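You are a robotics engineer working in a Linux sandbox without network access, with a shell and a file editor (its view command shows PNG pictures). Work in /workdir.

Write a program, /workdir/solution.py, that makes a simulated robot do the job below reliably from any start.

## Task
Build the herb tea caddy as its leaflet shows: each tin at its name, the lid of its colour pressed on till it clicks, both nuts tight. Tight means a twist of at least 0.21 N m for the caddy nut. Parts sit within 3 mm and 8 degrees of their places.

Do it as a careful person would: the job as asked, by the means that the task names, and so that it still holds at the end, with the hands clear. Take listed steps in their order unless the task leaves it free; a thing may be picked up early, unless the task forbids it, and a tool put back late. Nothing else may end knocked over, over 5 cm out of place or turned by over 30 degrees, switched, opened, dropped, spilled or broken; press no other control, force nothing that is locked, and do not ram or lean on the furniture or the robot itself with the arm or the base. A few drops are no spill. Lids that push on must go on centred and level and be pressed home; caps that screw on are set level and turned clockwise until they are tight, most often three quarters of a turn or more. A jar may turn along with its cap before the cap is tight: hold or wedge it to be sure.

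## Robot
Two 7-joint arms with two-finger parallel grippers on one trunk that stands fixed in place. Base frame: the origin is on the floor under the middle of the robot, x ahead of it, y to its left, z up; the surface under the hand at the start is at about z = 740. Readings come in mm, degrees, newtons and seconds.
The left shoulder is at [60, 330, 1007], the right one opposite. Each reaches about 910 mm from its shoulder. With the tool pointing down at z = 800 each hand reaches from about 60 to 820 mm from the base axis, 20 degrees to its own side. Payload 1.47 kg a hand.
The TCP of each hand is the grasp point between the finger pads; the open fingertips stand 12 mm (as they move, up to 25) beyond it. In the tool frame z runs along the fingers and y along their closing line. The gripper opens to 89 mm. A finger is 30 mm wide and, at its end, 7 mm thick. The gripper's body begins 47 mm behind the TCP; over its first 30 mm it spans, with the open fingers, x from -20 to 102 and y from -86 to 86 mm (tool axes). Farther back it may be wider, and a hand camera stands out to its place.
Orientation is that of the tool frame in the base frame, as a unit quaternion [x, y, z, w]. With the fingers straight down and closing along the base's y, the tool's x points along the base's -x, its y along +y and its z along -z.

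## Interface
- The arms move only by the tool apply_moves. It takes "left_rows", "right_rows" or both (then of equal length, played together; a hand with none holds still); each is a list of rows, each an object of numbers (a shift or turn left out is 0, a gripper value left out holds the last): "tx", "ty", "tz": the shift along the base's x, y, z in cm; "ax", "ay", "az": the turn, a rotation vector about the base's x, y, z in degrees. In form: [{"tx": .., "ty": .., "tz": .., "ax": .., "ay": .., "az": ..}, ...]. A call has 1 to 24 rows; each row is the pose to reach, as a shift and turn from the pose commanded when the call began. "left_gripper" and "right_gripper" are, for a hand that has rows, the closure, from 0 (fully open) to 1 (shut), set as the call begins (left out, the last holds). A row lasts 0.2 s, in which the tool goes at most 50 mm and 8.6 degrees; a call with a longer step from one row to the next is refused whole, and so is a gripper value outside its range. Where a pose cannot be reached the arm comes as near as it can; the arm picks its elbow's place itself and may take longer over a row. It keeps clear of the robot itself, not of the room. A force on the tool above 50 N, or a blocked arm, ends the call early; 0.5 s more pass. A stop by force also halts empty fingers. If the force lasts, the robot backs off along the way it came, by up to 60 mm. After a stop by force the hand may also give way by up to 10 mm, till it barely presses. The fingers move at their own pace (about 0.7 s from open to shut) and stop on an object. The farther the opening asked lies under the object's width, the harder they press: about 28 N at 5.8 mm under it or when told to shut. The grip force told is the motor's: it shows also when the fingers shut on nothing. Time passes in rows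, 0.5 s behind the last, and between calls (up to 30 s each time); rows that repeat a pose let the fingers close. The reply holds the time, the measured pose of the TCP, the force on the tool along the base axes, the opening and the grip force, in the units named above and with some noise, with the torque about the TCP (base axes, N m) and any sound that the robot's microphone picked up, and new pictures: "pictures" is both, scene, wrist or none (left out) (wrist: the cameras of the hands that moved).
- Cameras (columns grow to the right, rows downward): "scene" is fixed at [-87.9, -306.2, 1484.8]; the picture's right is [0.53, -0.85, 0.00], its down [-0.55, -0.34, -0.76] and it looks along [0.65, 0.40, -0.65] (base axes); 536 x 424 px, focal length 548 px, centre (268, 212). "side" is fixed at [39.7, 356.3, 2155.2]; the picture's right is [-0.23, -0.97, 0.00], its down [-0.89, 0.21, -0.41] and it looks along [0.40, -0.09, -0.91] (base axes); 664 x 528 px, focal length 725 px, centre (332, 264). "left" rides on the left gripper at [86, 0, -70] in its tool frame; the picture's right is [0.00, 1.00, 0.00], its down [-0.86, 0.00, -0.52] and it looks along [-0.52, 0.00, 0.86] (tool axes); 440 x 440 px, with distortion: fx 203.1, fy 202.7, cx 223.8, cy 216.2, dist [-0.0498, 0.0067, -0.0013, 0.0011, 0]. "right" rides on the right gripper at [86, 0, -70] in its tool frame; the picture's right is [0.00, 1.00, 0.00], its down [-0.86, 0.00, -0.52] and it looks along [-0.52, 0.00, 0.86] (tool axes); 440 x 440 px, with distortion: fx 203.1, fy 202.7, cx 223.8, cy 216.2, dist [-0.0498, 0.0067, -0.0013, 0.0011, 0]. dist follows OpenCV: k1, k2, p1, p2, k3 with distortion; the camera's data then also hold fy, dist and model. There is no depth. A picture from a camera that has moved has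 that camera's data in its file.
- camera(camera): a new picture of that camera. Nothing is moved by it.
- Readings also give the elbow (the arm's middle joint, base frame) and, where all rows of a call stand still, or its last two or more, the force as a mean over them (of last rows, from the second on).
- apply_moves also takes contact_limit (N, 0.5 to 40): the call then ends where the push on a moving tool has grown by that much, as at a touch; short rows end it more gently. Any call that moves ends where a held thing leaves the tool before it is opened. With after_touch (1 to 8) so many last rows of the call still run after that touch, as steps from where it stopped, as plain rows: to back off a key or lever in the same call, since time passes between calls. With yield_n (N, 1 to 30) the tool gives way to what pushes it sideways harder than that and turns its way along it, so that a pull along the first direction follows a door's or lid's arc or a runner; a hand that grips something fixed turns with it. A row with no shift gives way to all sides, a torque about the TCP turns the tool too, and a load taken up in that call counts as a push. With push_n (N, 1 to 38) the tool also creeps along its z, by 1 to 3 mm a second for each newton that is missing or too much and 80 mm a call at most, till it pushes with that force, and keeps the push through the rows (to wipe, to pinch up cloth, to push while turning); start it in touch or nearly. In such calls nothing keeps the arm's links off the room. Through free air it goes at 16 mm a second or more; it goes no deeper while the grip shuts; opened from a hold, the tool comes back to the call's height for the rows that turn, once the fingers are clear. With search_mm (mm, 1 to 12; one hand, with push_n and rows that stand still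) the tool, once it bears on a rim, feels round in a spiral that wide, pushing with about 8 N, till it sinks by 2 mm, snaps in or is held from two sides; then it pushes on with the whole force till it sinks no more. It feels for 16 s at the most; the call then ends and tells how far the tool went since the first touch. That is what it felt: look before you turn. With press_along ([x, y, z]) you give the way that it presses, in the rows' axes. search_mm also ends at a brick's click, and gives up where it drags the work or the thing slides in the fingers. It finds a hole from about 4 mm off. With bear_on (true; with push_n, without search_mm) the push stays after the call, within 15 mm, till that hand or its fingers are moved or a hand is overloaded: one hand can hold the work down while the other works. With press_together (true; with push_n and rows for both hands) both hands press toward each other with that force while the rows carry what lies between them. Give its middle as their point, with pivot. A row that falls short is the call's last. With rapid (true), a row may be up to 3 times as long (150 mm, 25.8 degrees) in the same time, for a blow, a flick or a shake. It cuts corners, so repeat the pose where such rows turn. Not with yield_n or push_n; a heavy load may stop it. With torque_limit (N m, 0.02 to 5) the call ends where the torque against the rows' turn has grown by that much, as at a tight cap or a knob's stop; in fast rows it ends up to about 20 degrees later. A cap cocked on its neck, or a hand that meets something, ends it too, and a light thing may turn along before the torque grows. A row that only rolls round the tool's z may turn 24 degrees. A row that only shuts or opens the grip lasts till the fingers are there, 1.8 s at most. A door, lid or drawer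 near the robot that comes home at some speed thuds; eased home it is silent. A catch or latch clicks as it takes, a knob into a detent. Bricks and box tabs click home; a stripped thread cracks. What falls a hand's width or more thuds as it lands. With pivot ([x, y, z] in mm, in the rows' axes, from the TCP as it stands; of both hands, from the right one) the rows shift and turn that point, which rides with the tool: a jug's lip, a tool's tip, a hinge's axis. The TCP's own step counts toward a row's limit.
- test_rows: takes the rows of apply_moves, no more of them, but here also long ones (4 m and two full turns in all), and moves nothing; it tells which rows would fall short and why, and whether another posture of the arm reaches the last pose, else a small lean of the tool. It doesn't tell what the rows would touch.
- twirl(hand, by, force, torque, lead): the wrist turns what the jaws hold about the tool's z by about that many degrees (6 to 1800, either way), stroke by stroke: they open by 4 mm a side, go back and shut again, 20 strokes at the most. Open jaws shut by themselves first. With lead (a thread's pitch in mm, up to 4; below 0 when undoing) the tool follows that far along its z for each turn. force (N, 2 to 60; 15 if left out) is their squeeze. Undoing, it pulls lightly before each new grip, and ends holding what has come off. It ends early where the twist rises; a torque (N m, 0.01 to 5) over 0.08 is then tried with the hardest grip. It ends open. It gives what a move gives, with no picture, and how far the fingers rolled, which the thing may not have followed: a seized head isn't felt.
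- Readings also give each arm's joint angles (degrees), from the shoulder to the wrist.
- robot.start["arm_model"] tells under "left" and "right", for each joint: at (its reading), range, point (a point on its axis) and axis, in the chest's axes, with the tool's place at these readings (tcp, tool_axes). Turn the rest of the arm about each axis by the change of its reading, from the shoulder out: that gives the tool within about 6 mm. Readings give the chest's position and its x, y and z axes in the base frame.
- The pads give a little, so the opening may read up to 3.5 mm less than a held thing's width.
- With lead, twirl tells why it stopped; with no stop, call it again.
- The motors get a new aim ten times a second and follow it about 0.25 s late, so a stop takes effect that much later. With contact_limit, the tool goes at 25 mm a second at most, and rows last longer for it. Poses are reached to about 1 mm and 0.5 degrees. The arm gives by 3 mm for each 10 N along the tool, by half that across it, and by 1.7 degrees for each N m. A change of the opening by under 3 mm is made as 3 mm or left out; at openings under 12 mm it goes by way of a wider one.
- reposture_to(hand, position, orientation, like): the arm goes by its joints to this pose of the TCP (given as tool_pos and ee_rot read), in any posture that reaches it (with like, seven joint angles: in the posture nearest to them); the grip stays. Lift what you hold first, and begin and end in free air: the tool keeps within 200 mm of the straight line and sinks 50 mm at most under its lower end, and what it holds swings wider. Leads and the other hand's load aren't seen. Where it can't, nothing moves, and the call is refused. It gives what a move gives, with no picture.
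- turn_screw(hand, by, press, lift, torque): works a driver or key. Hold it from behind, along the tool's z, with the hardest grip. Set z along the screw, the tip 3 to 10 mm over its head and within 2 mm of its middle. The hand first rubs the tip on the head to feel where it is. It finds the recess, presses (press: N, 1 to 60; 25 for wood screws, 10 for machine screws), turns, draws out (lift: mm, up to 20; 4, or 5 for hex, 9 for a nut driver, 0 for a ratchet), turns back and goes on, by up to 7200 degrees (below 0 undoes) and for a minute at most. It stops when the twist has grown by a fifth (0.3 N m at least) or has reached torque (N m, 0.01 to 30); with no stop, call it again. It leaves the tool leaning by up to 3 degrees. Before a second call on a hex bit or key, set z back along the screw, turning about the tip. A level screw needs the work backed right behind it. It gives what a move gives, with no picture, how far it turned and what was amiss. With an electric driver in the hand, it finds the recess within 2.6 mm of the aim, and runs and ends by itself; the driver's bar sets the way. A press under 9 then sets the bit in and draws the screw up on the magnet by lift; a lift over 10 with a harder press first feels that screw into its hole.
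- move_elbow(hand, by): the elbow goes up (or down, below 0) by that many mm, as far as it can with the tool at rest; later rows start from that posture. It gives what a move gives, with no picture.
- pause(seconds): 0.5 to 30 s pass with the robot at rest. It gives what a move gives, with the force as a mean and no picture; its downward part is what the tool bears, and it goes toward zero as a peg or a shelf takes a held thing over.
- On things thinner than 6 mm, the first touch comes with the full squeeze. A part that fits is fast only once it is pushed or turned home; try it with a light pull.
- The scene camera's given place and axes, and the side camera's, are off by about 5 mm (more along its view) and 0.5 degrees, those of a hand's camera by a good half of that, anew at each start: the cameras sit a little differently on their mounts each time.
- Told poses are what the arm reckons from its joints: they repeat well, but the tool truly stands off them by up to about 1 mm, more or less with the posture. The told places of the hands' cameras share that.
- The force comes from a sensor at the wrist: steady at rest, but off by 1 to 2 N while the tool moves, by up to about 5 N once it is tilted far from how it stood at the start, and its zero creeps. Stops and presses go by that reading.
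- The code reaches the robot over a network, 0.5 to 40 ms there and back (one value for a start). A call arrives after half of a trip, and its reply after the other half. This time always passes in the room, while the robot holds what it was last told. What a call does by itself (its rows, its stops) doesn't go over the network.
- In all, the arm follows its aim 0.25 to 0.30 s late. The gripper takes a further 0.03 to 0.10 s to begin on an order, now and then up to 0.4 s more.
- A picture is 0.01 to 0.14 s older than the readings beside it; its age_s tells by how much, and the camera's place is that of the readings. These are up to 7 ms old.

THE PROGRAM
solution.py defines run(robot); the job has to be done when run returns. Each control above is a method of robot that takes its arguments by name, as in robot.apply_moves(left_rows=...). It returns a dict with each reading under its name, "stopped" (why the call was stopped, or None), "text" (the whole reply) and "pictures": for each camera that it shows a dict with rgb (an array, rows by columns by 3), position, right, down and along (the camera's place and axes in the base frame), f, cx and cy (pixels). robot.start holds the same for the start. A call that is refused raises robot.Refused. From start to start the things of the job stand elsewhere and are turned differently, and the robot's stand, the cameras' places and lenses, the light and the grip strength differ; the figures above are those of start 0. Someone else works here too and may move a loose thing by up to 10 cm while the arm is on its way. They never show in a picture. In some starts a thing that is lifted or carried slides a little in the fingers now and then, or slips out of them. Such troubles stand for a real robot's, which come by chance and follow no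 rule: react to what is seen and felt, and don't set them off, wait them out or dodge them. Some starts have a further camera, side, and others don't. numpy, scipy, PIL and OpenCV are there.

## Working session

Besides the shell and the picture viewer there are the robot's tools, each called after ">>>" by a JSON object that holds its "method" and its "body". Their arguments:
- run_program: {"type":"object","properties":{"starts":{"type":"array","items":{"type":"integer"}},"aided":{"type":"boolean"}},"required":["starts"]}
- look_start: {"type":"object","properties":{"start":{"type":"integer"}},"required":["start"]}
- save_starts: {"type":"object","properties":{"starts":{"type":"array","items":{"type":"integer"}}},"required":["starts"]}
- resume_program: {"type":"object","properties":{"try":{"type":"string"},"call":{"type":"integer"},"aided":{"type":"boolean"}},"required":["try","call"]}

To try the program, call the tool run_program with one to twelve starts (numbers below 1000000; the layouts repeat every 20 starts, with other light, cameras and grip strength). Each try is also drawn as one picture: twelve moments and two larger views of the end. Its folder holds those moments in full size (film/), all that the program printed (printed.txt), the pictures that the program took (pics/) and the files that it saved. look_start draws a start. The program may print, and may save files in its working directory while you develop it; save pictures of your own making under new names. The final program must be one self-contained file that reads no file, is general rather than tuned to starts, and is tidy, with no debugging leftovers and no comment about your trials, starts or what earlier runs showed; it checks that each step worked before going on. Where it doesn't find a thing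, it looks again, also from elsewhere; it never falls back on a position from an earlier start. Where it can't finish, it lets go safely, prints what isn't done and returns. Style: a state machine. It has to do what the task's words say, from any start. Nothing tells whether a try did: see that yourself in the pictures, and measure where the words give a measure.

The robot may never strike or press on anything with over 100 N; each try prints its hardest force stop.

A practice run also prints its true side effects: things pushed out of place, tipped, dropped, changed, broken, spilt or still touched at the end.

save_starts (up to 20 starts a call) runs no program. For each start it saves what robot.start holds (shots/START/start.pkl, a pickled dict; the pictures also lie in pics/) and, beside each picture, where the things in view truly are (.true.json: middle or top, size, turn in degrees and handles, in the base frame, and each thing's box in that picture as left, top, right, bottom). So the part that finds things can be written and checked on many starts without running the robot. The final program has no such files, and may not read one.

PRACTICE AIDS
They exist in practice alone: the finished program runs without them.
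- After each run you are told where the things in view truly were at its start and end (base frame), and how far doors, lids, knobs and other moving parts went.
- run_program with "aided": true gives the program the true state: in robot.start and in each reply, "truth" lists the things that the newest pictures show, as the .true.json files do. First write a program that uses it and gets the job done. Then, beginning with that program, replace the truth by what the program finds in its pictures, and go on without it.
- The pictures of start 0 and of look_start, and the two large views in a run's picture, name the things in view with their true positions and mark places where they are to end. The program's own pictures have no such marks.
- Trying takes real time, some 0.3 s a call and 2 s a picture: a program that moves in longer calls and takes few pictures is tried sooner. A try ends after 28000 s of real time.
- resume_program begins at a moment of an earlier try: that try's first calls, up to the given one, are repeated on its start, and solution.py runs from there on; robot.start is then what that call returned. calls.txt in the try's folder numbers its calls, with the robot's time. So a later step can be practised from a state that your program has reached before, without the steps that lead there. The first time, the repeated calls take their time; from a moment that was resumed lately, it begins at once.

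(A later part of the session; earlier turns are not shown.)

>>> {"method": "run_program", "body": {"starts": [13,2,10,6,12,0,11,9], "aided": true}}

```text
start 13: the program ran to its end; ended at 278 s after 129 calls; force stops 0; side effects: none; picture: runs/049_start13/film.png
truly, at the start (base frame, mm): herb caddy box middle [635.0, 193.0, 774.0], turned 12.0 degrees; long divider middle [585.0, 519.0, 767.0], turned -88.0 degrees; cross divider middle [663.0, 593.0, 767.0], turned -88.0 degrees; cross divider middle [668.0, 449.0, 767.0], turned -88.0 degrees; chamomile tin middle [785.0, -194.0, 779.0], turned 102.0 degrees; mint tin middle [767.0, -75.0, 779.0], turned 26.0 degrees; horchata tin middle [760.0, 12.0, 779.0], turned 142.0 degrees; aniseed tin middle [673.0, -182.0, 779.0], turned -90.0 degrees; guayusa tin middle [673.0, -100.0, 779.0], turned -90.0 degrees; verbena tin middle [673.0, -18.0, 779.0], turned -90.0 degrees; caddy handle middle [781.0, 591.0, 786.0], turned -49.0 degrees; yellow tin lid middle [548.0, -208.0, 756.0], turned 46.0 degrees; green tin lid middle [515.0, -100.0, 756.0], turned -90.0 degrees; pink tin lid middle [515.0, -18.0, 756.0], turned -90.0 degrees; blue tin lid middle [631.0, -260.0, 747.0], turned 178.0 degrees; purple tin lid middle [593.0, -100.0, 756.0], turned -90.0 degrees
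truly, at the end (base frame, mm): herb caddy box middle [628.0, 195.0, 774.0], turned 13.0 degrees; long divider middle [585.0, 519.0, 767.0], turned -88.0 degrees; cross divider middle [662.0, 593.0, 767.0], turned -88.0 degrees; cross divider middle [667.0, 449.0, 767.0], turned -88.0 degrees; chamomile tin middle [785.0, -194.0, 779.0], turned 102.0 degrees; mint tin middle [767.0, -75.0, 779.0], turned 26.0 degrees; horchata tin middle [760.0, 12.0, 779.0], turned 142.0 degrees; aniseed tin middle [673.0, -182.0, 779.0], turned -90.0 degrees; guayusa tin middle [673.0, -100.0, 779.0], turned -90.0 degrees; verbena tin middle [673.0, -18.0, 779.0], turned -90.0 degrees; caddy handle middle [628.0, 194.0, 831.0], turned -167.0 degrees; yellow tin lid middle [548.0, -208.0, 756.0], turned 46.0 degrees; green tin lid middle [515.0, -100.0, 756.0], turned -90.0 degrees; pink tin lid middle [515.0, -18.0, 756.0], turned -90.0 degrees; blue tin lid middle [631.0, -260.0, 747.0], turned 178.0 degrees; purple tin lid middle [593.0, -100.0, 756.0], turned -90.0 degrees
                                                                                                                                                                                                                                                                                                                                                                                                                                                                                                                                                                                                                                                                                                                                                                                                                                                                                                                                                                                                                                                                                                                                                                                                                                                                                                                                                                      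                                                                                                                                                                                                                                                                                                                                                                                                                                                                                                                                                                                                                                                                                                                                                                                                                                                                                                                                                                                                                         
J [ 86.8  70.4  55.9 162.   58.4  87.3 164. ] rss 403 MB
SUMMARY calls 129 pics 36 clock 278 cpu 91 searches 2; skipped None; miss None; not done []; troubles ['TOPPLE', 'handle/locate: toppled']

start 2: the program ran to its end; ended at 235 s after 113 calls; force stops 0; side effects: none; picture: runs/049_start2/film.png
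truly, at the start (base frame, mm): herb caddy box middle [630.0, 116.0, 774.0], turned 15.0 degrees; long divider middle [590.0, 410.0, 767.0], turned -90.0 degrees; cross divider middle [670.0, 482.0, 767.0], turned -90.0 degrees; cross divider middle [670.0, 338.0, 767.0], turned -90.0 degrees; chamomile tin middle [779.0, -295.0, 779.0], turned 134.0 degrees; mint tin middle [816.0, -189.0, 774.0], turned -44.0 degrees; horchata tin middle [755.0, -118.0, 779.0], turned -90.0 degrees; aniseed tin middle [693.0, -305.0, 779.0], turned 36.0 degrees; guayusa tin middle [682.0, -225.0, 779.0], turned -144.0 degrees; verbena tin middle [673.0, -118.0, 779.0], turned -90.0 degrees; caddy handle middle [789.0, 494.0, 781.0], turned -48.0 degrees; yellow tin lid middle [468.0, -331.0, 752.0], turned 1.0 degrees; green tin lid middle [515.0, -200.0, 756.0], turned -90.0 degrees; pink tin lid middle [515.0, -118.0, 756.0], turned -90.0 degrees; blue tin lid middle [582.0, -336.0, 754.0], turned 85.0 degrees; purple tin lid middle [593.0, -200.0, 756.0], turned -90.0 degrees
truly, at the end (base frame, mm): herb caddy box middle [623.0, 114.0, 774.0], turned 21.0 degrees; long divider middle [590.0, 410.0, 767.0], turned -90.0 degrees; cross divider middle [670.0, 482.0, 767.0], turned -90.0 degrees; cross divider middle [670.0, 338.0, 767.0], turned -90.0 degrees; chamomile tin middle [779.0, -295.0, 779.0], turned 134.0 degrees; mint tin middle [816.0, -189.0, 774.0], turned -44.0 degrees; horchata tin middle [755.0, -118.0, 779.0], turned -90.0 degrees; aniseed tin middle [693.0, -305.0, 779.0], turned 36.0 degrees; guayusa tin middle [682.0, -225.0, 779.0], turned -144.0 degrees; verbena tin middle [673.0, -118.0, 779.0], turned -90.0 degrees; caddy handle middle [624.0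, 114.0, 831.0], turned -159.0 degrees; yellow tin lid middle [468.0, -331.0, 752.0], turned 1.0 degrees; green tin lid middle [515.0, -200.0, 756.0], turned -90.0 degrees; pink tin lid middle [515.0, -118.0, 756.0], turned -90.0 degrees; blue tin lid middle [582.0, -336.0, 754.0], turned 85.0 degrees; purple tin lid middle [593.0, -200.0, 756.0], turned -90.0 degrees
                                                                                                                                                                                                                                                                                                                                                                                                                                                                                                                                                                                                                                                                                                                                                                                                                                                                                                                                                                                                                                                                                                                                                                                                                                                                                                                                                                                                                                                                                                                                                                                                                                                                                                                                                                                                                                                                                                                                                                                                                                                                                                             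                                                                                                                                                                                                                                                                                  
J [ 73.6  68.3  45.7 162.1  54.   86.3 165.2] rss 386 MB
SUMMARY calls 113 pics 32 clock 235 cpu 81 searches 1; skipped None; miss None; not done []; troubles ['TOPPLE', 'handle/locate: toppled']

start 10: the program ran to its end; ended at 488 s after 181 calls; force stops 0; side effects: none; picture: runs/049_start10/film.png
truly, at the start (base frame, mm): herb caddy box middle [630.0, 233.0, 774.0], turned -27.0 degrees; long divider middle [596.0, 572.0, 767.0], turned -89.0 degrees; cross divider middle [675.0, 645.0, 767.0], turned -89.0 degrees; cross divider middle [677.0, 501.0, 767.0], turned -89.0 degrees; chamomile tin middle [776.0, -143.0, 779.0], turned -13.0 degrees; mint tin middle [736.0, -57.0, 779.0], turned 173.0 degrees; horchata tin middle [755.0, 32.0, 779.0], turned -90.0 degrees; aniseed tin middle [673.0, -132.0, 779.0], turned -90.0 degrees; guayusa tin middle [659.0, -43.0, 779.0], turned 167.0 degrees; verbena tin middle [687.0, 44.0, 779.0], turned 116.0 degrees; caddy handle middle [770.0, 646.0, 786.0], turned 114.0 degrees; yellow tin lid middle [499.0, -165.0, 756.0], turned 156.0 degrees; green tin lid middle [515.0, -50.0, 756.0], turned -90.0 degrees; pink tin lid middle [515.0, 32.0, 756.0], turned -90.0 degrees; blue tin lid middle [570.0, -211.0, 747.0], turned 178.0 degrees; purple tin lid middle [593.0, -50.0, 756.0], turned -90.0 degrees
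truly, at the end (base frame, mm): herb caddy box middle [630.0, 233.0, 774.0], turned -27.0 degrees; long divider middle [596.0, 572.0, 767.0], turned -89.0 degrees; cross divider middle [675.0, 645.0, 767.0], turned -89.0 degrees; cross divider middle [677.0, 501.0, 767.0], turned -89.0 degrees; chamomile tin middle [776.0, -143.0, 779.0], turned -13.0 degrees; mint tin middle [736.0, -57.0, 779.0], turned 173.0 degrees; horchata tin middle [755.0, 32.0, 779.0], turned -90.0 degrees; aniseed tin middle [673.0, -132.0, 779.0], turned -90.0 degrees; guayusa tin middle [659.0, -43.0, 779.0], turned 167.0 degrees; verbena tin middle [687.0, 44.0, 779.0], turned 116.0 degrees; caddy handle middle [801.0, 655.0, 753.0], turned 115.0 degrees; yellow tin lid middle [499.0, -165.0, 756.0], turned 156.0 degrees; green tin lid middle [515.0, -50.0, 756.0], turned -90.0 degrees; pink tin lid middle [515.0, 32.0, 756.0], turned -90.0 degrees; blue tin lid middle [570.0, -211.0, 747.0], turned 178.0 degrees; purple tin lid middle [593.0, -50.0, 756.0], turned -90.0 degrees
                                                                                                                                                                                                                                                                                                                                                                                                                                                                                                                                                                                                                                                                                                                                                                                                                                                                                                                                                                                                                                                                                                                                                                                                                                                                                                                                                                         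                                                                                                                                                                                                                                                                                                                                                                                                                                                                                                                                                                                                                                    
J [ 41.7  78.2  42.5 161.4  39.9  88.6 118. ] rss 405 MB
SUMMARY calls 181 pics 58 clock 488 cpu 170 searches 13; skipped None; miss None; not done ['handle']; troubles ['TOPPLE', 'handle/locate: toppled', 'handle/locate: there is no way to take it', 'handle/locate: there is no way to take it', 'handle/locate: there is no way to take it', 'handle/locate: there is no way to take it', 'handle/locate: there is no way to take it', 'handle/locate: there is no way to take it', 'handle/locate: there is no way to take it', 'handle/locate: there is no way to take it']

start 6: the program ran to its end; ended at 381 s after 166 calls; force stops 0; side effects: caddy handle on the floor; caddy lid0 on the floor; picture: runs/049_start6/film.png
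truly, at the start (base frame, mm): herb caddy box middle [612.0, 166.0, 774.0], turned -15.0 degrees; long divider middle [590.0, 510.0, 767.0], turned -90.0 degrees; cross divider middle [670.0, 582.0, 767.0], turned -90.0 degrees; cross divider middle [670.0, 438.0, 767.0], turned -90.0 degrees; chamomile tin middle [830.0, -181.0, 770.0], turned -95.0 degrees; mint tin middle [834.0, -60.0, 770.0], turned 107.0 degrees; horchata tin middle [755.0, -18.0, 779.0], turned -90.0 degrees; aniseed tin middle [667.0, -270.0, 763.0], turned -179.0 degrees; guayusa tin middle [663.0, -111.0, 779.0], turned -135.0 degrees; verbena tin middle [685.0, -3.0, 779.0], turned 96.0 degrees; caddy handle middle [755.0, 587.0, 786.0], turned -70.0 degrees; yellow tin lid middle [515.0, -182.0, 756.0], turned -90.0 degrees; green tin lid middle [515.0, -100.0, 756.0], turned -90.0 degrees; pink tin lid middle [515.0, -18.0, 756.0], turned -90.0 degrees; blue tin lid middle [593.0, -182.0, 756.0], turned -90.0 degrees; purple tin lid middle [593.0, -100.0, 756.0], turned -90.0 degrees
truly, at the end (base frame, mm): herb caddy box middle [612.0, 166.0, 774.0], turned -15.0 degrees; long divider middle [589.0, 510.0, 767.0], turned -90.0 degrees; cross divider middle [669.0, 582.0, 767.0], turned -90.0 degrees; cross divider middle [669.0, 438.0, 767.0], turned -90.0 degrees; chamomile tin middle [830.0, -181.0, 770.0], turned -95.0 degrees; mint tin middle [834.0, -60.0, 770.0], turned 107.0 degrees; horchata tin middle [755.0, -18.0, 779.0], turned -90.0 degrees; aniseed tin middle [667.0, -270.0, 763.0], turned -179.0 degrees; guayusa tin middle [663.0, -111.0, 779.0], turned -135.0 degrees; verbena tin middle [685.0, -3.0, 779.0], turned 96.0 degrees; caddy handle middle [502.0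, -257.0, 13.0], turned -10.0 degrees; yellow tin lid middle [308.0, -180.0, 7.0], turned -126.0 degrees; green tin lid middle [515.0, -100.0, 756.0], turned -90.0 degrees; pink tin lid middle [515.0, -18.0, 756.0], turned -90.0 degrees; blue tin lid middle [593.0, -182.0, 756.0], turned -90.0 degrees; purple tin lid middle [593.0, -100.0, 756.0], turned -90.0 degrees
                                                                                                                                                                                                                                                                                                                                                                                                                                                                                                                                                                                                                                                                                                                                                                                                                                                                                                                                                                                                                                                                                                                                                                                                                                                                                                                                                                                                                                                                                                                                                                                                                                                                                                                                                                                                                                                                                                                                              
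J [ 76.9  74.9  50.8 161.2  60.2  90.8 163.7] rss 407 MB
SUMMARY calls 166 pics 45 clock 381 cpu 127 searches 6; skipped None; miss None; not done ['handle']; troubles ['TOPPLE', 'handle/locate: toppled', 'handle/set_aside: there is no room to set it down', 'handle/set_aside: there is no room to set it down', 'handle/set_aside: there is no room to set it down', 'handle/set_aside: there is no room to set it down', 'handle/set_aside: there is no room to set it down', 'handle/set_aside: there is no room to set it down', 'handle/set_aside: there is no room to set it down', 'handle/set_aside: there is no room to set it down']

start 12: the program ran to its end; ended at 227 s after 114 calls; force stops 0; side effects: none; picture: runs/049_start12/film.png
truly, at the start (base frame, mm): herb caddy box middle [635.0, 218.0, 774.0], turned 153.0 degrees; long divider middle [584.0, 515.0, 767.0], turned -92.0 degrees; cross divider middle [666.0, 584.0, 767.0], turned -92.0 degrees; cross divider middle [661.0, 440.0, 767.0], turned -92.0 degrees; chamomile tin middle [824.0, -181.0, 770.0], turned 65.0 degrees; mint tin middle [819.0, -102.0, 773.0], turned -126.0 degrees; horchata tin middle [743.0, -12.0, 779.0], turned -85.0 degrees; aniseed tin middle [676.0, -183.0, 779.0], turned -85.0 degrees; guayusa tin middle [669.0, -101.0, 779.0], turned -85.0 degrees; verbena tin middle [661.0, -19.0, 779.0], turned -85.0 degrees; caddy handle middle [751.0, 551.0, 790.0], turned -97.0 degrees; yellow tin lid middle [529.0, -239.0, 756.0], turned 100.0 degrees; green tin lid middle [511.0, -115.0, 756.0], turned -85.0 degrees; pink tin lid middle [516.0, -3.0, 756.0], turned -160.0 degrees; blue tin lid middle [596.0, -190.0, 756.0], turned -85.0 degrees; purple tin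 lid middle [589.0, -108.0, 756.0], turned -85.0 degrees
truly, at the end (base frame, mm): herb caddy box middle [627.0, 220.0, 774.0], turned 152.0 degrees; long divider middle [584.0, 515.0, 767.0], turned -92.0 degrees; cross divider middle [666.0, 584.0, 767.0], turned -92.0 degrees; cross divider middle [661.0, 440.0, 767.0], turned -92.0 degrees; chamomile tin middle [824.0, -181.0, 770.0], turned 65.0 degrees; mint tin middle [819.0, -102.0, 773.0], turned -126.0 degrees; horchata tin middle [743.0, -12.0, 779.0], turned -85.0 degrees; aniseed tin middle [676.0, -183.0, 779.0], turned -85.0 degrees; guayusa tin middle [669.0, -101.0, 779.0], turned -85.0 degrees; verbena tin middle [661.0, -19.0, 779.0], turned -85.0 degrees; caddy handle middle [628.0, 220.0, 831.0], turned 152.0 degrees; yellow tin lid middle [529.0, -239.0, 756.0], turned 100.0 degrees; green tin lid middle [511.0, -115.0, 756.0], turned -85.0 degrees; pink tin lid middle [516.0, -3.0, 756.0], turned -160.0 degrees; blue tin lid middle [596.0, -190.0, 756.0], turned -85.0 degrees; purple tin lid middle [589.0, -108.0, 756.0], turned -85.0 degrees
                                                                                                                                                                                                                                                                                                                                                                                                                                                                                                                                                                                                                                                                                                                                                                                                                                                                                                                                                                                                                                                                                                                                                                                                                                                                                                         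                                                                                                                                                                                                                                                                                                                                                                                                                                                                                                                                                                                                                                                                                                                                                                                                                                                                                                                                                                                                                                                                                      
J [ 40.4  69.1  38.6 162.1  83.4  86.8 112.3] rss 382 MB
SUMMARY calls 114 pics 33 clock 227 cpu 85 searches 1; skipped None; miss None; not done []; troubles ['TOPPLE', 'handle/locate: toppled']

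start 0: the program ran to its end; ended at 216 s after 103 calls; force stops 0; side effects: none; picture: runs/049_start0/film.png
truly, at the start (base frame, mm): herb caddy box middle [554.0, 237.0, 774.0], turned 18.0 degrees; long divider middle [547.0, 523.0, 767.0], turned -89.0 degrees; cross divider middle [626.0, 596.0, 767.0], turned -89.0 degrees; cross divider middle [628.0, 452.0, 767.0], turned -89.0 degrees; chamomile tin middle [705.0, -182.0, 779.0], turned -90.0 degrees; mint tin middle [769.0, -91.0, 774.0], turned 3.0 degrees; horchata tin middle [695.0, -31.0, 779.0], turned 87.0 degrees; aniseed tin middle [620.0, -254.0, 770.0], turned -97.0 degrees; guayusa tin middle [623.0, -100.0, 779.0], turned -90.0 degrees; verbena tin middle [608.0, 13.0, 779.0], turned 14.0 degrees; caddy handle middle [751.0, 571.0, 786.0], turned -114.0 degrees; yellow tin lid middle [471.0, -243.0, 753.0], turned -107.0 degrees; green tin lid middle [465.0, -100.0, 756.0], turned -90.0 degrees; pink tin lid middle [465.0, -18.0, 756.0], turned -90.0 degrees; blue tin lid middle [543.0, -182.0, 756.0], turned -90.0 degrees; purple tin lid middle [543.0, -100.0, 756.0], turned -90.0 degrees
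truly, at the end (base frame, mm): herb caddy box middle [554.0, 237.0, 774.0], turned 18.0 degrees; long divider middle [547.0, 523.0, 767.0], turned -89.0 degrees; cross divider middle [626.0, 596.0, 767.0], turned -89.0 degrees; cross divider middle [628.0, 452.0, 767.0], turned -89.0 degrees; chamomile tin middle [705.0, -182.0, 779.0], turned -90.0 degrees; mint tin middle [769.0, -91.0, 774.0], turned 3.0 degrees; horchata tin middle [695.0, -31.0, 779.0], turned 87.0 degrees; aniseed tin middle [620.0, -254.0, 770.0], turned -97.0 degrees; guayusa tin middle [623.0, -100.0, 779.0], turned -90.0 degrees; verbena tin middle [608.0, 13.0, 779.0], turned 14.0 degrees; caddy handle middle [555.0, 238.0, 831.0], turned -162.0 degrees; yellow tin lid middle [471.0, -243.0, 753.0], turned -107.0 degrees; green tin lid middle [465.0, -100.0, 756.0], turned -90.0 degrees; pink tin lid middle [465.0, -18.0, 756.0], turned -90.0 degrees; blue tin lid middle [543.0, -182.0, 756.0], turned -90.0 degrees; purple tin lid middle [543.0, -100.0, 756.0], turned -90.0 degrees
                                                                                                                                                                                                                                                                                                                                                                                                                                                                                                                                                                                                                                                                                                                                                                                                                                                                                                                                                                                                                                                                                                                                                                                                                                                                                                                                                                       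                                                                                                                                                                                                                                                                                                                                                                                                                                                                                                                                                                                                                                                                                                                                                                                                                                                                                                                                                                                                                        
J [ 43.6  71.9  38.2 161.8  82.   87.2 122.4] rss 382 MB
SUMMARY calls 103 pics 30 clock 216 cpu 81 searches 1; skipped None; miss None; not done []; troubles ['TOPPLE', 'handle/locate: toppled']

start 11: the program ran to its end; ended at 219 s after 105 calls; force stops 0; side effects: none; picture: runs/049_start11/film.png
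truly, at the start (base frame, mm): herb caddy box middle [609.0, 261.0, 774.0], turned -167.0 degrees; long divider middle [582.0, 571.0, 767.0], turned -92.0 degrees; cross divider middle [664.0, 640.0, 767.0], turned -92.0 degrees; cross divider middle [659.0, 496.0, 767.0], turned -92.0 degrees; chamomile tin middle [793.0, -147.0, 779.0], turned 19.0 degrees; mint tin middle [787.0, -31.0, 779.0], turned -61.0 degrees; horchata tin middle [743.0, 40.0, 779.0], turned 14.0 degrees; aniseed tin middle [679.0, -241.0, 763.0], turned 179.0 degrees; guayusa tin middle [676.0, -52.0, 779.0], turned -89.0 degrees; verbena tin middle [675.0, 30.0, 779.0], turned -89.0 degrees; caddy handle middle [725.0, 590.0, 790.0], turned -99.0 degrees; yellow tin lid middle [520.0, -192.0, 754.0], turned 177.0 degrees; green tin lid middle [518.0, -55.0, 756.0], turned -89.0 degrees; pink tin lid middle [517.0, 27.0, 756.0], turned -89.0 degrees; blue tin lid middle [596.0, -182.0, 756.0], turned -104.0 degrees; purple tin lid middle [596.0, -53.0, 756.0], turned -89.0 degrees
truly, at the end (base frame, mm): herb caddy box middle [609.0, 261.0, 774.0], turned -167.0 degrees; long divider middle [582.0, 571.0, 767.0], turned -92.0 degrees; cross divider middle [664.0, 640.0, 767.0], turned -92.0 degrees; cross divider middle [659.0, 496.0, 767.0], turned -92.0 degrees; chamomile tin middle [793.0, -147.0, 779.0], turned 19.0 degrees; mint tin middle [787.0, -31.0, 779.0], turned -61.0 degrees; horchata tin middle [743.0, 40.0, 779.0], turned 14.0 degrees; aniseed tin middle [679.0, -241.0, 763.0], turned 179.0 degrees; guayusa tin middle [676.0, -52.0, 779.0], turned -89.0 degrees; verbena tin middle [675.0, 30.0, 779.0], turned -89.0 degrees; caddy handle middle [610.0, 261.0, 831.0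], turned -167.0 degrees; yellow tin lid middle [520.0, -192.0, 754.0], turned 177.0 degrees; green tin lid middle [518.0, -55.0, 756.0], turned -89.0 degrees; pink tin lid middle [517.0, 27.0, 756.0], turned -89.0 degrees; blue tin lid middle [596.0, -182.0, 756.0], turned -104.0 degrees; purple tin lid middle [596.0, -53.0, 756.0], turned -89.0 degrees
                                                                                                                                                                                                                                                                                                                                                                                                                                                                                                                                                                                                                                                                                                                                                                                                                                                                                                                                                                                                                                                                                                                                                                                                                                                                                                                                                                                                                                                                                                                                                                                                                                                                                                                                                                                                                                                                                                                                                                                                                                                                                                                           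                                                                                                                                                                                                                                                                    
J [ 46.7  65.5  34.2 161.7 107.3  88.  114.9] rss 404 MB
SUMMARY calls 105 pics 30 clock 219 cpu 86 searches 1; skipped None; miss None; not done []; troubles ['TOPPLE', 'handle/locate: toppled']

start 9: the program ran to its end; ended at 238 s after 113 calls; force stops 0; side effects: none; picture: runs/049_start9/film.png
truly, at the start (base frame, mm): herb caddy box middle [624.0, 82.0, 774.0], turned -23.0 degrees; long divider middle [590.0, 410.0, 767.0], turned -90.0 degrees; cross divider middle [670.0, 482.0, 767.0], turned -90.0 degrees; cross divider middle [670.0, 338.0, 767.0], turned -90.0 degrees; chamomile tin middle [758.0, -288.0, 779.0], turned -88.0 degrees; mint tin middle [785.0, -213.0, 779.0], turned -2.0 degrees; horchata tin middle [752.0, -124.0, 779.0], turned -88.0 degrees; aniseed tin middle [676.0, -291.0, 779.0], turned -88.0 degrees; guayusa tin middle [673.0, -209.0, 779.0], turned -88.0 degrees; verbena tin middle [669.0, -100.0, 779.0], turned -116.0 degrees; caddy handle middle [768.0, 356.0, 786.0], turned -97.0 degrees; yellow tin lid middle [542.0, -277.0, 756.0], turned 3.0 degrees; green tin lid middle [515.0, -215.0, 756.0], turned -88.0 degrees; pink tin lid middle [512.0, -133.0, 756.0], turned -88.0 degrees; blue tin lid middle [645.0, -394.0, 747.0], turned -70.0 degrees; purple tin lid middle [593.0, -212.0, 756.0], turned -88.0 degrees
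truly, at the end (base frame, mm): herb caddy box middle [586.0, 98.0, 774.0], turned -23.0 degrees; long divider middle [590.0, 410.0, 767.0], turned -90.0 degrees; cross divider middle [670.0, 482.0, 767.0], turned -90.0 degrees; cross divider middle [670.0, 338.0, 767.0], turned -90.0 degrees; chamomile tin middle [758.0, -288.0, 779.0], turned -88.0 degrees; mint tin middle [785.0, -213.0, 779.0], turned -2.0 degrees; horchata tin middle [752.0, -124.0, 779.0], turned -88.0 degrees; aniseed tin middle [676.0, -291.0, 779.0], turned -88.0 degrees; guayusa tin middle [673.0, -209.0, 779.0], turned -88.0 degrees; verbena tin middle [669.0, -100.0, 779.0], turned -116.0 degrees; caddy handle middle [587.0, 97.0, 831.0], turned 157.0 degrees; yellow tin lid middle [542.0, -277.0, 756.0], turned 3.0 degrees; green tin lid middle [515.0, -215.0, 756.0], turned -88.0 degrees; pink tin lid middle [512.0, -133.0, 756.0], turned -88.0 degrees; blue tin lid middle [645.0, -394.0, 747.0], turned -70.0 degrees; purple tin lid middle [593.0, -212.0, 756.0], turned -88.0 degrees
                                                                                                                                                                                                                                                                                                                                                                                                                                                                                                                                                                                                                                                                                                                                                                                                                                                                                                                                                                                                                                                                                                                                                                                                                                                                                                                                                                   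                                                                                                                                                                                                                                                                                                                                                                                                                                                                                                                                                                                                                                                                                                                                                                                                                                                                                                                                                                                                                            
J [ 59.4  67.6  33.1 162.1  84.   88.6 109.2] rss 384 MB
SUMMARY calls 113 pics 32 clock 238 cpu 82 searches 1; skipped None; miss None; not done []; troubles ['TOPPLE', 'handle/locate: toppled']
```

```bash
cd /workdir; sed -n '/toppled/,$p' runs/049_start6/printed.txt | cut -c1-230 | head -150
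```

```text
  !!TROUBLE toppled
handle: toppled
  RECOVER: handle  (call 39, pic 14, clock 102, cpu 80)
      #40 l n2 {'left_gripper': 0.91} -> [722.3 575.8 893.0|20.2/45.2] F[-0.2, 0.1, -0.9] T-0.01 g8.1/0 
      #41 l n2  -> [722.3 575.7 893.0|20.2/45.2] F[-0.1, 0.1, -0.9] T-0.02 g8.1/0 
  SEARCH: handle  (call 41, pic 14, clock 104, cpu 80)
      #42 l n13  -> [300.0 519.6 1059.9|38.3/0.2] F[0.2, 0.5, -0.3] T0.00 g8.1/0 
      #43 l n0 {'hand': 'left', 'by': 300} -> [300.0 519.6 1060.2|38.3/0.2] F[0.3, 0.3, -0.3] T0.00 g8.1/0 left hand out of reach, approached as far as the arm can: row 1
      #44 l n0 {'hand': 'left', 'position': [580.0, 330.0, 1007.0], 'like': [0, 20, 0, 95, 0, 65, 0], 'orientation': [1.0, -6.123233995736766e-17, 0.0, 0.0]} -> [580.6 329.3 1006.1|0.0/0.2] F[0.1, 0.5, -0.5] T-0.01 g8.1/0  J[ 10. 
      #45 l n14 {'left_gripper': 0.0} -> [729.1 529.3 956.5|-89.4/8.1] F[-0.1, 0.6, -0.2] T-0.01 g88.4/0 
      #47 l n17 {'left_gripper': 0.0} -> [748.5 586.9 966.4|20.2/15.9] F[0.2, 0.3, -0.6] T-0.02 g88.4/0 
      #49 l n17 {'left_gripper': 0.0} -> [696.7 617.0 955.8|130.1/8.2] F[0.1, 0.1, -0.2] T-0.01 g88.4/0 
    refit box v17(3) ok e0.70 c0.44 d[0. 0. 0.] r[0. 0. 0.] -> [612.2 165.9 789.7|-15.0/0.0]
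        true box d[ 0.2 -0.1  0.7] yaw-0.0
    find handle e0.81 c0.99 [840.8 617.0 747.3|110.4/96.5] 7s
        NEAR true handle at box [ 71.3 470.6 -36.7] tilt 95 yaw -70 found
  LOCATE: handle  (call 50, pic 17, clock 121, cpu 87)
    plan handle NONE
  DRAG: handle  (call 50, pic 17, clock 121, cpu 88)
      #51 l n22 {'left_gripper': 0.0} -> [778.8 596.0 898.9|-21.9/25.5] F[0.0, 0.1, -0.2] T-0.02 g88.4/0 
      #52 l n9 {'left_gripper': 0.0} -> [800.5 590.1 845.1|-61.0/29.9] F[-0.1, 0.2, -0.2] T-0.03 g88.4/0 
    refit handle v18(4) ok e0.75 c0.95 d[-0.2 -0.2  0.9] r[-0.2 -0.3 -0.1] -> [840.6 616.7 748.2|110.3/96.3]
        true handle d[-0.6  0.6 -0.3] tilt1(95) yaw0.3 
    refit handle v18(1) ok e0.75 c0.95 d[-0.1 -0.1  0. ] r[ 0. -0. -0.] -> [840.5 616.7 748.2|110.3/96.3]
        true handle d[-0.7  0.5 -0.3] tilt1(95) yaw0.3 
      #54 l n2 {'left_gripper': 1.0} -> [800.7 589.7 844.5|-61.0/29.9] F[-0.2, 0.1, -0.7] T-0.02 g0.0/20 
      #55 l n3  -> [820.9 597.5 805.5|-61.0/29.9] F[-0.3, 0.2, -0.4] T-0.03 g0.0/21 
      #56 l n15 {'contact_limit': 2.5} -> [836.8 603.2 782.7|-61.1/30.1] F[0.9, 0.4, 1.4] T-0.03 g0.0/20 stopped in row 15 (left hand): TOUCH
      #57 l n9 {'push_n': 4} -> [834.4 626.2 782.4|-61.1/30.1] F[-1.3, -0.4, 3.6] T-0.03 g0.0/20 
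      #58 l n7  -> [801.3 614.3 839.9|-61.1/30.1] F[0.2, 0.4, -0.2] T-0.04 g0.0/20 
  SEARCH: handle  (call 58, pic 18, clock 147, cpu 88)
      #59 l n9 {'left_gripper': 0.0} -> [784.9 568.6 946.9|-87.6/16.2] F[-0.2, 0.5, 0.1] T-0.05 g88.8/0 
      #61 l n17 {'left_gripper': 0.0} -> [774.2 615.6 955.3|21.6/32.3] F[-0.5, 0.1, -0.2] T-0.04 g88.8/0 
      #63 l n17 {'left_gripper': 0.0} -> [749.0 656.7 946.5|131.0/15.9] F[-0.2, 0.2, -0.1] T-0.01 g88.8/0 
    refit box v21(3) FAIL e0.00 c0.00 d[0. 0. 0.] r[0. 0. 0.] -> [612.2 165.9 789.7|-15.0/0.0]
        true box d[ 0.2 -0.1  0.7] yaw-0.0
    find handle e0.81 c0.98 [833.8 638.0 747.7|112.5/96.9] 7s
        NEAR true handle at box [ 60.4 488.4 -36.7] tilt 95 yaw -68 found
  LOCATE: handle  (call 64, pic 21, clock 157, cpu 95)
    plan handle NONE
  DRAG: handle  (call 64, pic 21, clock 157, cpu 95)
      #65 l n22 {'left_gripper': 0.0} -> [791.2 618.8 888.6|-21.5/28.6] F[-0.1, 0.3, -0.2] T-0.02 g88.8/0 
      #66 l n6 {'left_gripper': 0.0} -> [797.4 612.2 846.6|-41.7/29.8] F[-0.5, 0.4, -0.2] T-0.06 g88.8/0 
    refit handle v22(4) ok e0.70 c0.99 d[ 0.  -0.   0.4] r[-0.2 -0.3 -0.1] -> [833.8 638.0 748.1|112.4/96.7]
        true handle d[-0.8  0.4 -0.1] tilt2(95) yaw0.4 
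    refit handle v22(1) ok e0.69 c0.99 d[-0.1 -0.1  0. ] r[-0.  -0.  -0.1] -> [833.8 637.8 748.1|112.3/96.7]
        true handle d[-0.9  0.4 -0.1] tilt2(95) yaw0.3 
      #68 l n2 {'left_gripper': 1.0} -> [797.4 612.4 846.8|-41.7/29.8] F[-0.4, 0.2, -0.4] T-0.04 g0.0/22 
      #69 l n3  -> [818.4 620.8 807.9|-41.7/29.8] F[-0.4, 0.3, -0.2] T-0.05 g0.0/24 
      #70 l n15 {'contact_limit': 2.5} -> [831.9 627.0 784.6|-41.7/29.9] F[0.0, -0.1, 0.7] T-0.02 g0.0/23 stopped in row 14 (left hand): TOUCH
      #71 l n9 {'push_n': 4} -> [830.2 604.3 785.0|-41.7/30.3] F[-0.7, 2.4, 4.9] T-0.04 g0.0/23 
      #72 l n7  -> [797.2 588.0 841.5|-41.7/30.0] F[-0.1, 0.2, -0.8] T-0.03 g0.0/23 
  SEARCH: handle  (call 72, pic 22, clock 182, cpu 96)
      #73 l n11 {'left_gripper': 0.0} -> [775.3 541.0 946.3|-89.3/16.1] F[0.3, 0.5, -0.2] T-0.03 g88.4/0 
      #75 l n17 {'left_gripper': 0.0} -> [792.8 598.0 961.8|20.2/24.1] F[-0.2, 0.5, -0.6] T-0.05 g88.4/0 
      #77 l n17 {'left_gripper': 0.0} -> [742.9 629.7 946.1|129.4/16.0] F[0.4, 0.5, -0.2] T-0.03 g88.4/0 
    refit box v25(3) FAIL e0.00 c0.00 d[0. 0. 0.] r[0. 0. 0.] -> [612.2 165.9 789.7|-15.0/0.0]
        true box d[ 0.2 -0.1  0.7] yaw-0.0
    find handle e0.77 c0.99 [831.5 615.3 747.4|112.9/96.9] 7s
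        NEAR true handle at box [ 64.4 465.6 -36.7] tilt 95 yaw -67 found
  LOCATE: handle  (call 78, pic 25, clock 193, cpu 103)
    plan handle NONE
  DRAG: handle  (call 78, pic 25, clock 193, cpu 103)
      #79 l n8 {'left_gripper': 0.0} -> [783.4 609.7 844.7|101.6/30.1] F[0.2, 0.3, -0.1] T-0.03 g88.4/0 
    refit handle v26(4) ok e0.80 c0.99 d[0.2 0.  0.6] r[ 0.  -0.6  0. ] -> [831.7 615.3 747.9|112.9/96.3]
        true handle d[-0.8  0.4 -0.6] tilt1(95) yaw-0.1 
    refit handle v26(1) ok e0.79 c0.99 d[ 0.2 -0.4  0. ] r[0. 0. 0.] -> [831.9 614.9 747.9|112.9/96.3]
        true handle d[-0.7  0.1 -0.6] tilt1(95) yaw-0.1 
      #81 l n2 {'left_gripper': 1.0} -> [783.6 609.7 843.3|101.6/30.1] F[-0.1, 0.1, -0.4] T-0.02 g0.0/22 
      #82 l n3  -> [805.2 617.3 805.2|101.6/30.1] F[0.0, 0.6, -0.4] T-0.04 g0.0/24 
      #83 l n15 {'contact_limit': 2.5} -> [816.8 621.0 783.3|101.6/30.1] F[-0.5, 0.3, 0.5] T-0.02 g0.0/22 stopped in row 12 (left hand): TOUCH
      #84 l n9 {'push_n': 4} -> [818.1 646.2 782.5|101.6/30.5] F[-0.7, 0.4, 4.8] T-0.03 g0.0/23 
      #85 l n7  -> [783.5 634.0 838.4|101.6/30.1] F[-0.2, 0.4, -0.3] T-0.05 g0.0/23 
  SEARCH: handle  (call 85, pic 26, clock 213, cpu 104)
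      #86 l n22 {'left_gripper': 0.0} -> [778.8 588.3 925.9|-29.5/20.7] F[-0.3, 0.0, -0.1] T-0.02 g88.8/0 
      #87 l n10 {'left_gripper': 0.0} -> [776.0 566.7 946.8|-87.3/16.1] F[-0.2, -0.2, 0.0] T0.01 g88.8/0 
      #89 l n17 {'left_gripper': 0.0} -> [791.7 624.1 962.4|21.7/24.0] F[0.0, 0.5, -0.1] T-0.03 g88.8/0 
      #91 l n17 {'left_gripper': 0.0} -> [740.8 653.8 948.4|131.2/16.2] F[0.3, 0.6, -0.3] T-0.03 g88.8/0 
    refit box v29(3) FAIL e0.00 c0.00 d[0. 0. 0.] r[0. 0. 0.] -> [612.2 165.9 789.7|-15.0/0.0]
        true box d[ 0.2 -0.1  0.7] yaw-0.0
    find handle e0.77 c0.99 [827.1 637.6 747.6|116.4/96.1] 6s
        NEAR true handle at box [ 55.4 483.9 -36.7] tilt 95 yaw -64 found
  LOCATE: handle  (call 92, pic 29, clock 229, cpu 110)
    plan handle NONE
  DRAG: handle  (call 92, pic 29, clock 229, cpu 110)
      #93 l n10 {'left_gripper': 0.0} -> [740.3 661.7 831.9|107.9/44.8] F[-0.2, 0.1, -0.7] T-0.02 g88.8/0 
    refit handle v30(4) ok e0.61 c0.90 d[ 0.1 -0.2  0.3] r[ 0.1 -0.3  0. ] -> [827.1 637.4 748.0|116.4/95.8]
        true handle d[-0.4  0.2 -0.9] tilt1(95) yaw0.4 
    refit handle v30(1) ok e0.67 c0.90 d[ 0.3 -0.7  0. ] r[-0. -0. -0.] -> [827.4 636.7 748.0|116.4/95.8]
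        true handle d[-0.1 -0.5 -0.9] tilt1(95) yaw0.4 
      #95 l n2 {'left_gripper': 1.0} -> [740.3 661.7 832.2|107.9/44.8] F[-0.1, 0.2, -0.6] T-0.03 g0.0/23 
      #96 l n3  -> [770.1 673.3 800.1|107.9/44.8] F[-0.2, 0.3, -0.2] T-0.03 g0.0/23 
      #97 l n15 {'contact_limit': 2.5} -> [789.5 683.4 780.5|107.9/45.1] F[0.5, 0.2, 1.3] T-0.02 g0.0/23 stopped in row 15 (left hand): TOUCH
      #98 l n9 {'push_n': 4} -> [792.8 659.5 780.5|108.1/45.4] F[1.7, 1.3, 3.4] T0.05 g0.0/23 
      #99 l n7  -> [746.7 636.3 826.6|107.9/45.0] F[-0.3, 0.3, -0.5] T-0.04 g0.0/22 
  SEARCH: handle  (call 99, pic 30, clock 249, cpu 111)
      #100 l n17  -> [300.5 520.0 1058.4|38.7/0.1] F[0.1, 0.5, 0.2] T0.00 g0.0/23 
      #101 l n0 {'hand': 'left', 'by': 300} -> [300.2 520.1 1058.5|38.7/0.0] F[0.0, 0.5, 0.1] T0.00 g0.0/22 left hand out of reach, approached as far as the arm can: row 1
      #102 l n0 {'hand': 'left', 'position': [580.0, 330.0, 1007.0], 'like': [0, 20, 0, 95, 0, 65, 0], 'orientation': [1.0, -6.123233995736766e-17, 0.0, 0.0]} -> [579.1 330.5 1006.7|0.0/0.2] F[0.0, 0.7, 0.2] T-0.01 g0.0/23  J[  4.
      #103 l n15 {'left_gripper': 0.0} -> [776.8 539.4 947.6|-89.3/15.8] F[0.0, 0.3, 0.3] T-0.02 g88.8/0 
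      #105 l n17 {'left_gripper': 0.0} -> [794.5 596.2 962.9|20.1/23.8] F[0.0, -0.1, -0.4] T0.01 g88.8/0 
      #107 l n17 {'left_gripper': 0.0} -> [744.2 628.8 947.6|129.3/15.8] F[0.6, -0.1, -0.2] T0.01 g88.8/0 
    refit box v33(3) FAIL e0.00 c0.00 d[0. 0. 0.] r[0. 0. 0.] -> [612.2 165.9 789.7|-15.0/0.0]
        true box d[ 0.2 -0.1  0.7] yaw-0.0
    find handle e0.73 c0.99 [830.1 616.3 747.6|116.7/95.4] 6s
        NEAR true handle at box [ 63.7 464.4 -36.7] tilt 95 yaw -63 found
  LOCATE: handle  (call 108, pic 33, clock 269, cpu 117)
    plan handle NONE
  DRAG: handle  (call 108, pic 33, clock 269, cpu 118)
      #109 l n10 {'left_gripper': 0.0} -> [766.5 647.6 845.8|87.1/30.0] F[0.1, 0.3, -0.4] T-0.01 g88.8/0 
    refit handle v34(4) ok e0.67 c0.97 d[-0.1 -0.3  0.8] r[ 0.   0.6 -0.1] -> [830.0 616.0 748.5|116.6/95.9]
        true handle d[-0.4 -0.3 -0.3] tilt1(95) yaw-0.4 
    refit handle v34(1) ok e0.75 c0.97 d[ 0.1 -0.4  0. ] r[-0. -0. -0.] -> [830.1 615.6 748.5|116.6/95.9]
        true handle d[-0.3 -0.6 -0.3] tilt1(95) yaw-0.4 
      #111 l n2 {'left_gripper': 1.0} -> [766.8 647.2 846.6|87.1/30.1] F[0.0, 0.4, -0.1] T-0.04 g0.0/22 
      #112 l n3  -> [788.0 655.2 808.4|87.1/30.0] F[0.0, 0.1, -0.5] T0.00 g0.0/22 
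      #113 l n15 {'contact_limit': 2.5} -> [801.7 662.2 785.0|87.1/30.1] F[0.3, 0.3, 0.0] T0.01 g0.0/23 stopped in row 14 (left hand): TOUCH
      #114 l n9 {'push_n': 4} -> [794.1 684.3 784.9|87.1/30.4] F[-0.1, 0.3, 4.2] T-0.01 g0.0/23 
      #115 l n7  -> [760.9 670.8 841.6|87.1/30.1] F[0.2, 0.5, -0.2] T-0.02 g0.0/23 
  SEARCH: handle  (call 115, pic 34, clock 289, cpu 118)
      #116 l n22 {'left_gripper': 0.0} -> [766.8 587.7 933.2|-54.5/18.5] F[0.2, 0.5, -0.1] T-0.01 g88.8/0 
      #117 l n6 {'left_gripper': 0.0} -> [768.4 565.6 947.4|-87.2/16.3] F[0.2, -0.1, 0.1] T0.00 g88.8/0 
      #119 l n17 {'left_gripper': 0.0} -> [784.6 622.7 962.2|21.9/23.8] F[0.1, 0.1, -0.3] T0.00 g88.8/0 
      #121 l n17 {'left_gripper': 0.0} -> [732.9 653.2 947.4|131.1/16.0] F[0.3, 0.0, -0.3] T0.00 g88.8/0 
    refit box v37(3) FAIL e0.00 c0.00 d[0. 0. 0.] r[0. 0. 0.] -> [612.2 165.9 789.7|-15.0/0.0]
        true box d[ 0.2 -0.1  0.7] yaw-0.0
    find handle e0.75 c0.98 [820.8 638.3 747.2|118.0/96.6] 6s
        NEAR true handle at box [ 49.6 482.4 -36.7] tilt 95 yaw -62 found
  LOCATE: handle  (call 122, pic 37, clock 303, cpu 124)
    plan handle left tool [781.2 678.3 770.3|-62.0/21.0] tw92 slack2 pitch118 gap23 spot None 0.6s
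      #123 l n17 {'left_gripper': 0.0} -> [783.7 622.1 863.2|24.2/16.0] F[0.3, -0.1, -0.2] T0.01 g88.8/0 
      #125 l n16 {'left_gripper': 0.75} -> [758.1 665.9 833.6|-61.8/20.7] F[-0.2, -0.2, -0.7] T0.01 g22.8/0 
    refit handle v39(5) ok e0.56 c0.86 d[-0.1 -0.1 -0.1] r[-0.3  0.2  0. ] -> [820.7 638.1 747.1|118.0/96.9]
        true handle d[-0.2  0.  -1. ] tilt2(95) yaw0.0 
    refit handle v39(1) ok e0.58 c0.98 d[-0.7 -0.6 -0. ] r[-0.  -0.  -0.4] -> [820.0 637.6 747.1|117.7/96.9]
        true handle d[-1.1 -0.3 -1. ] tilt2(95) yaw-0.3 
    flip? handle as is e0.56 c0.99 flipped e0.14 c0.96 
  PICK: handle  (call 126, pic 39, clock 318, cpu 125)
      #127 l n4  -> [769.2 671.9 809.2|-62.2/21.0] F[0.2, 0.1, -0.2] T0.00 g22.8/0 
      #128 l n11 {'contact_limit': 4} -> [779.8 677.0 775.0|-62.8/20.7] F[0.1, -0.2, -0.1] T0.01 g22.8/0 stopped in row 11 (left hand): TOUCH
      #129 l n3 {'contact_limit': 4} -> [780.7 677.6 770.4|-62.8/20.7] F[1.0, 0.7, -0.2] T-0.01 g22.8/1 
    refit handle v40(6) ok e0.31 c0.69 d[0.6 0.6 0. ] r[0.  0.1 0.4] -> [820.6 638.1 747.1|118.0/97.0]
        true handle d[-0.3  1.  -0.9] tilt2(95) yaw0.0 
    refit handle v40(1) ok e0.54 c0.70 d[-1.1  1.6  0. ] r[ 0.  -0.   0.4] -> [819.5 639.7 747.1|118.5/97.0]
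        true handle d[-1.3  2.3 -0.9] tilt2(95) yaw0.5 
      #131 l n1 {'contact_limit': 4} -> [779.8 679.1 770.7|-62.8/20.8] F[1.3, 0.4, 0.0] T-0.01 g23.1/1 
      #132 l n2 {'left_gripper': 1.0} -> [780.4 679.4 773.4|-62.1/20.5] F[3.4, 1.3, 2.3] T0.24 g19.6/28 
  LIFT: handle  (call 132, pic 40, clock 326, cpu 125)
      #133 l n2  -> [779.6 679.5 775.8|-62.0/20.4] F[2.4, 1.0, 1.7] T0.28 g19.2/28 
      #134 l n7  -> [779.0 679.2 840.3|-62.5/20.4] F[0.2, 0.4, -1.4] T-0.02 g16.8/28 
```

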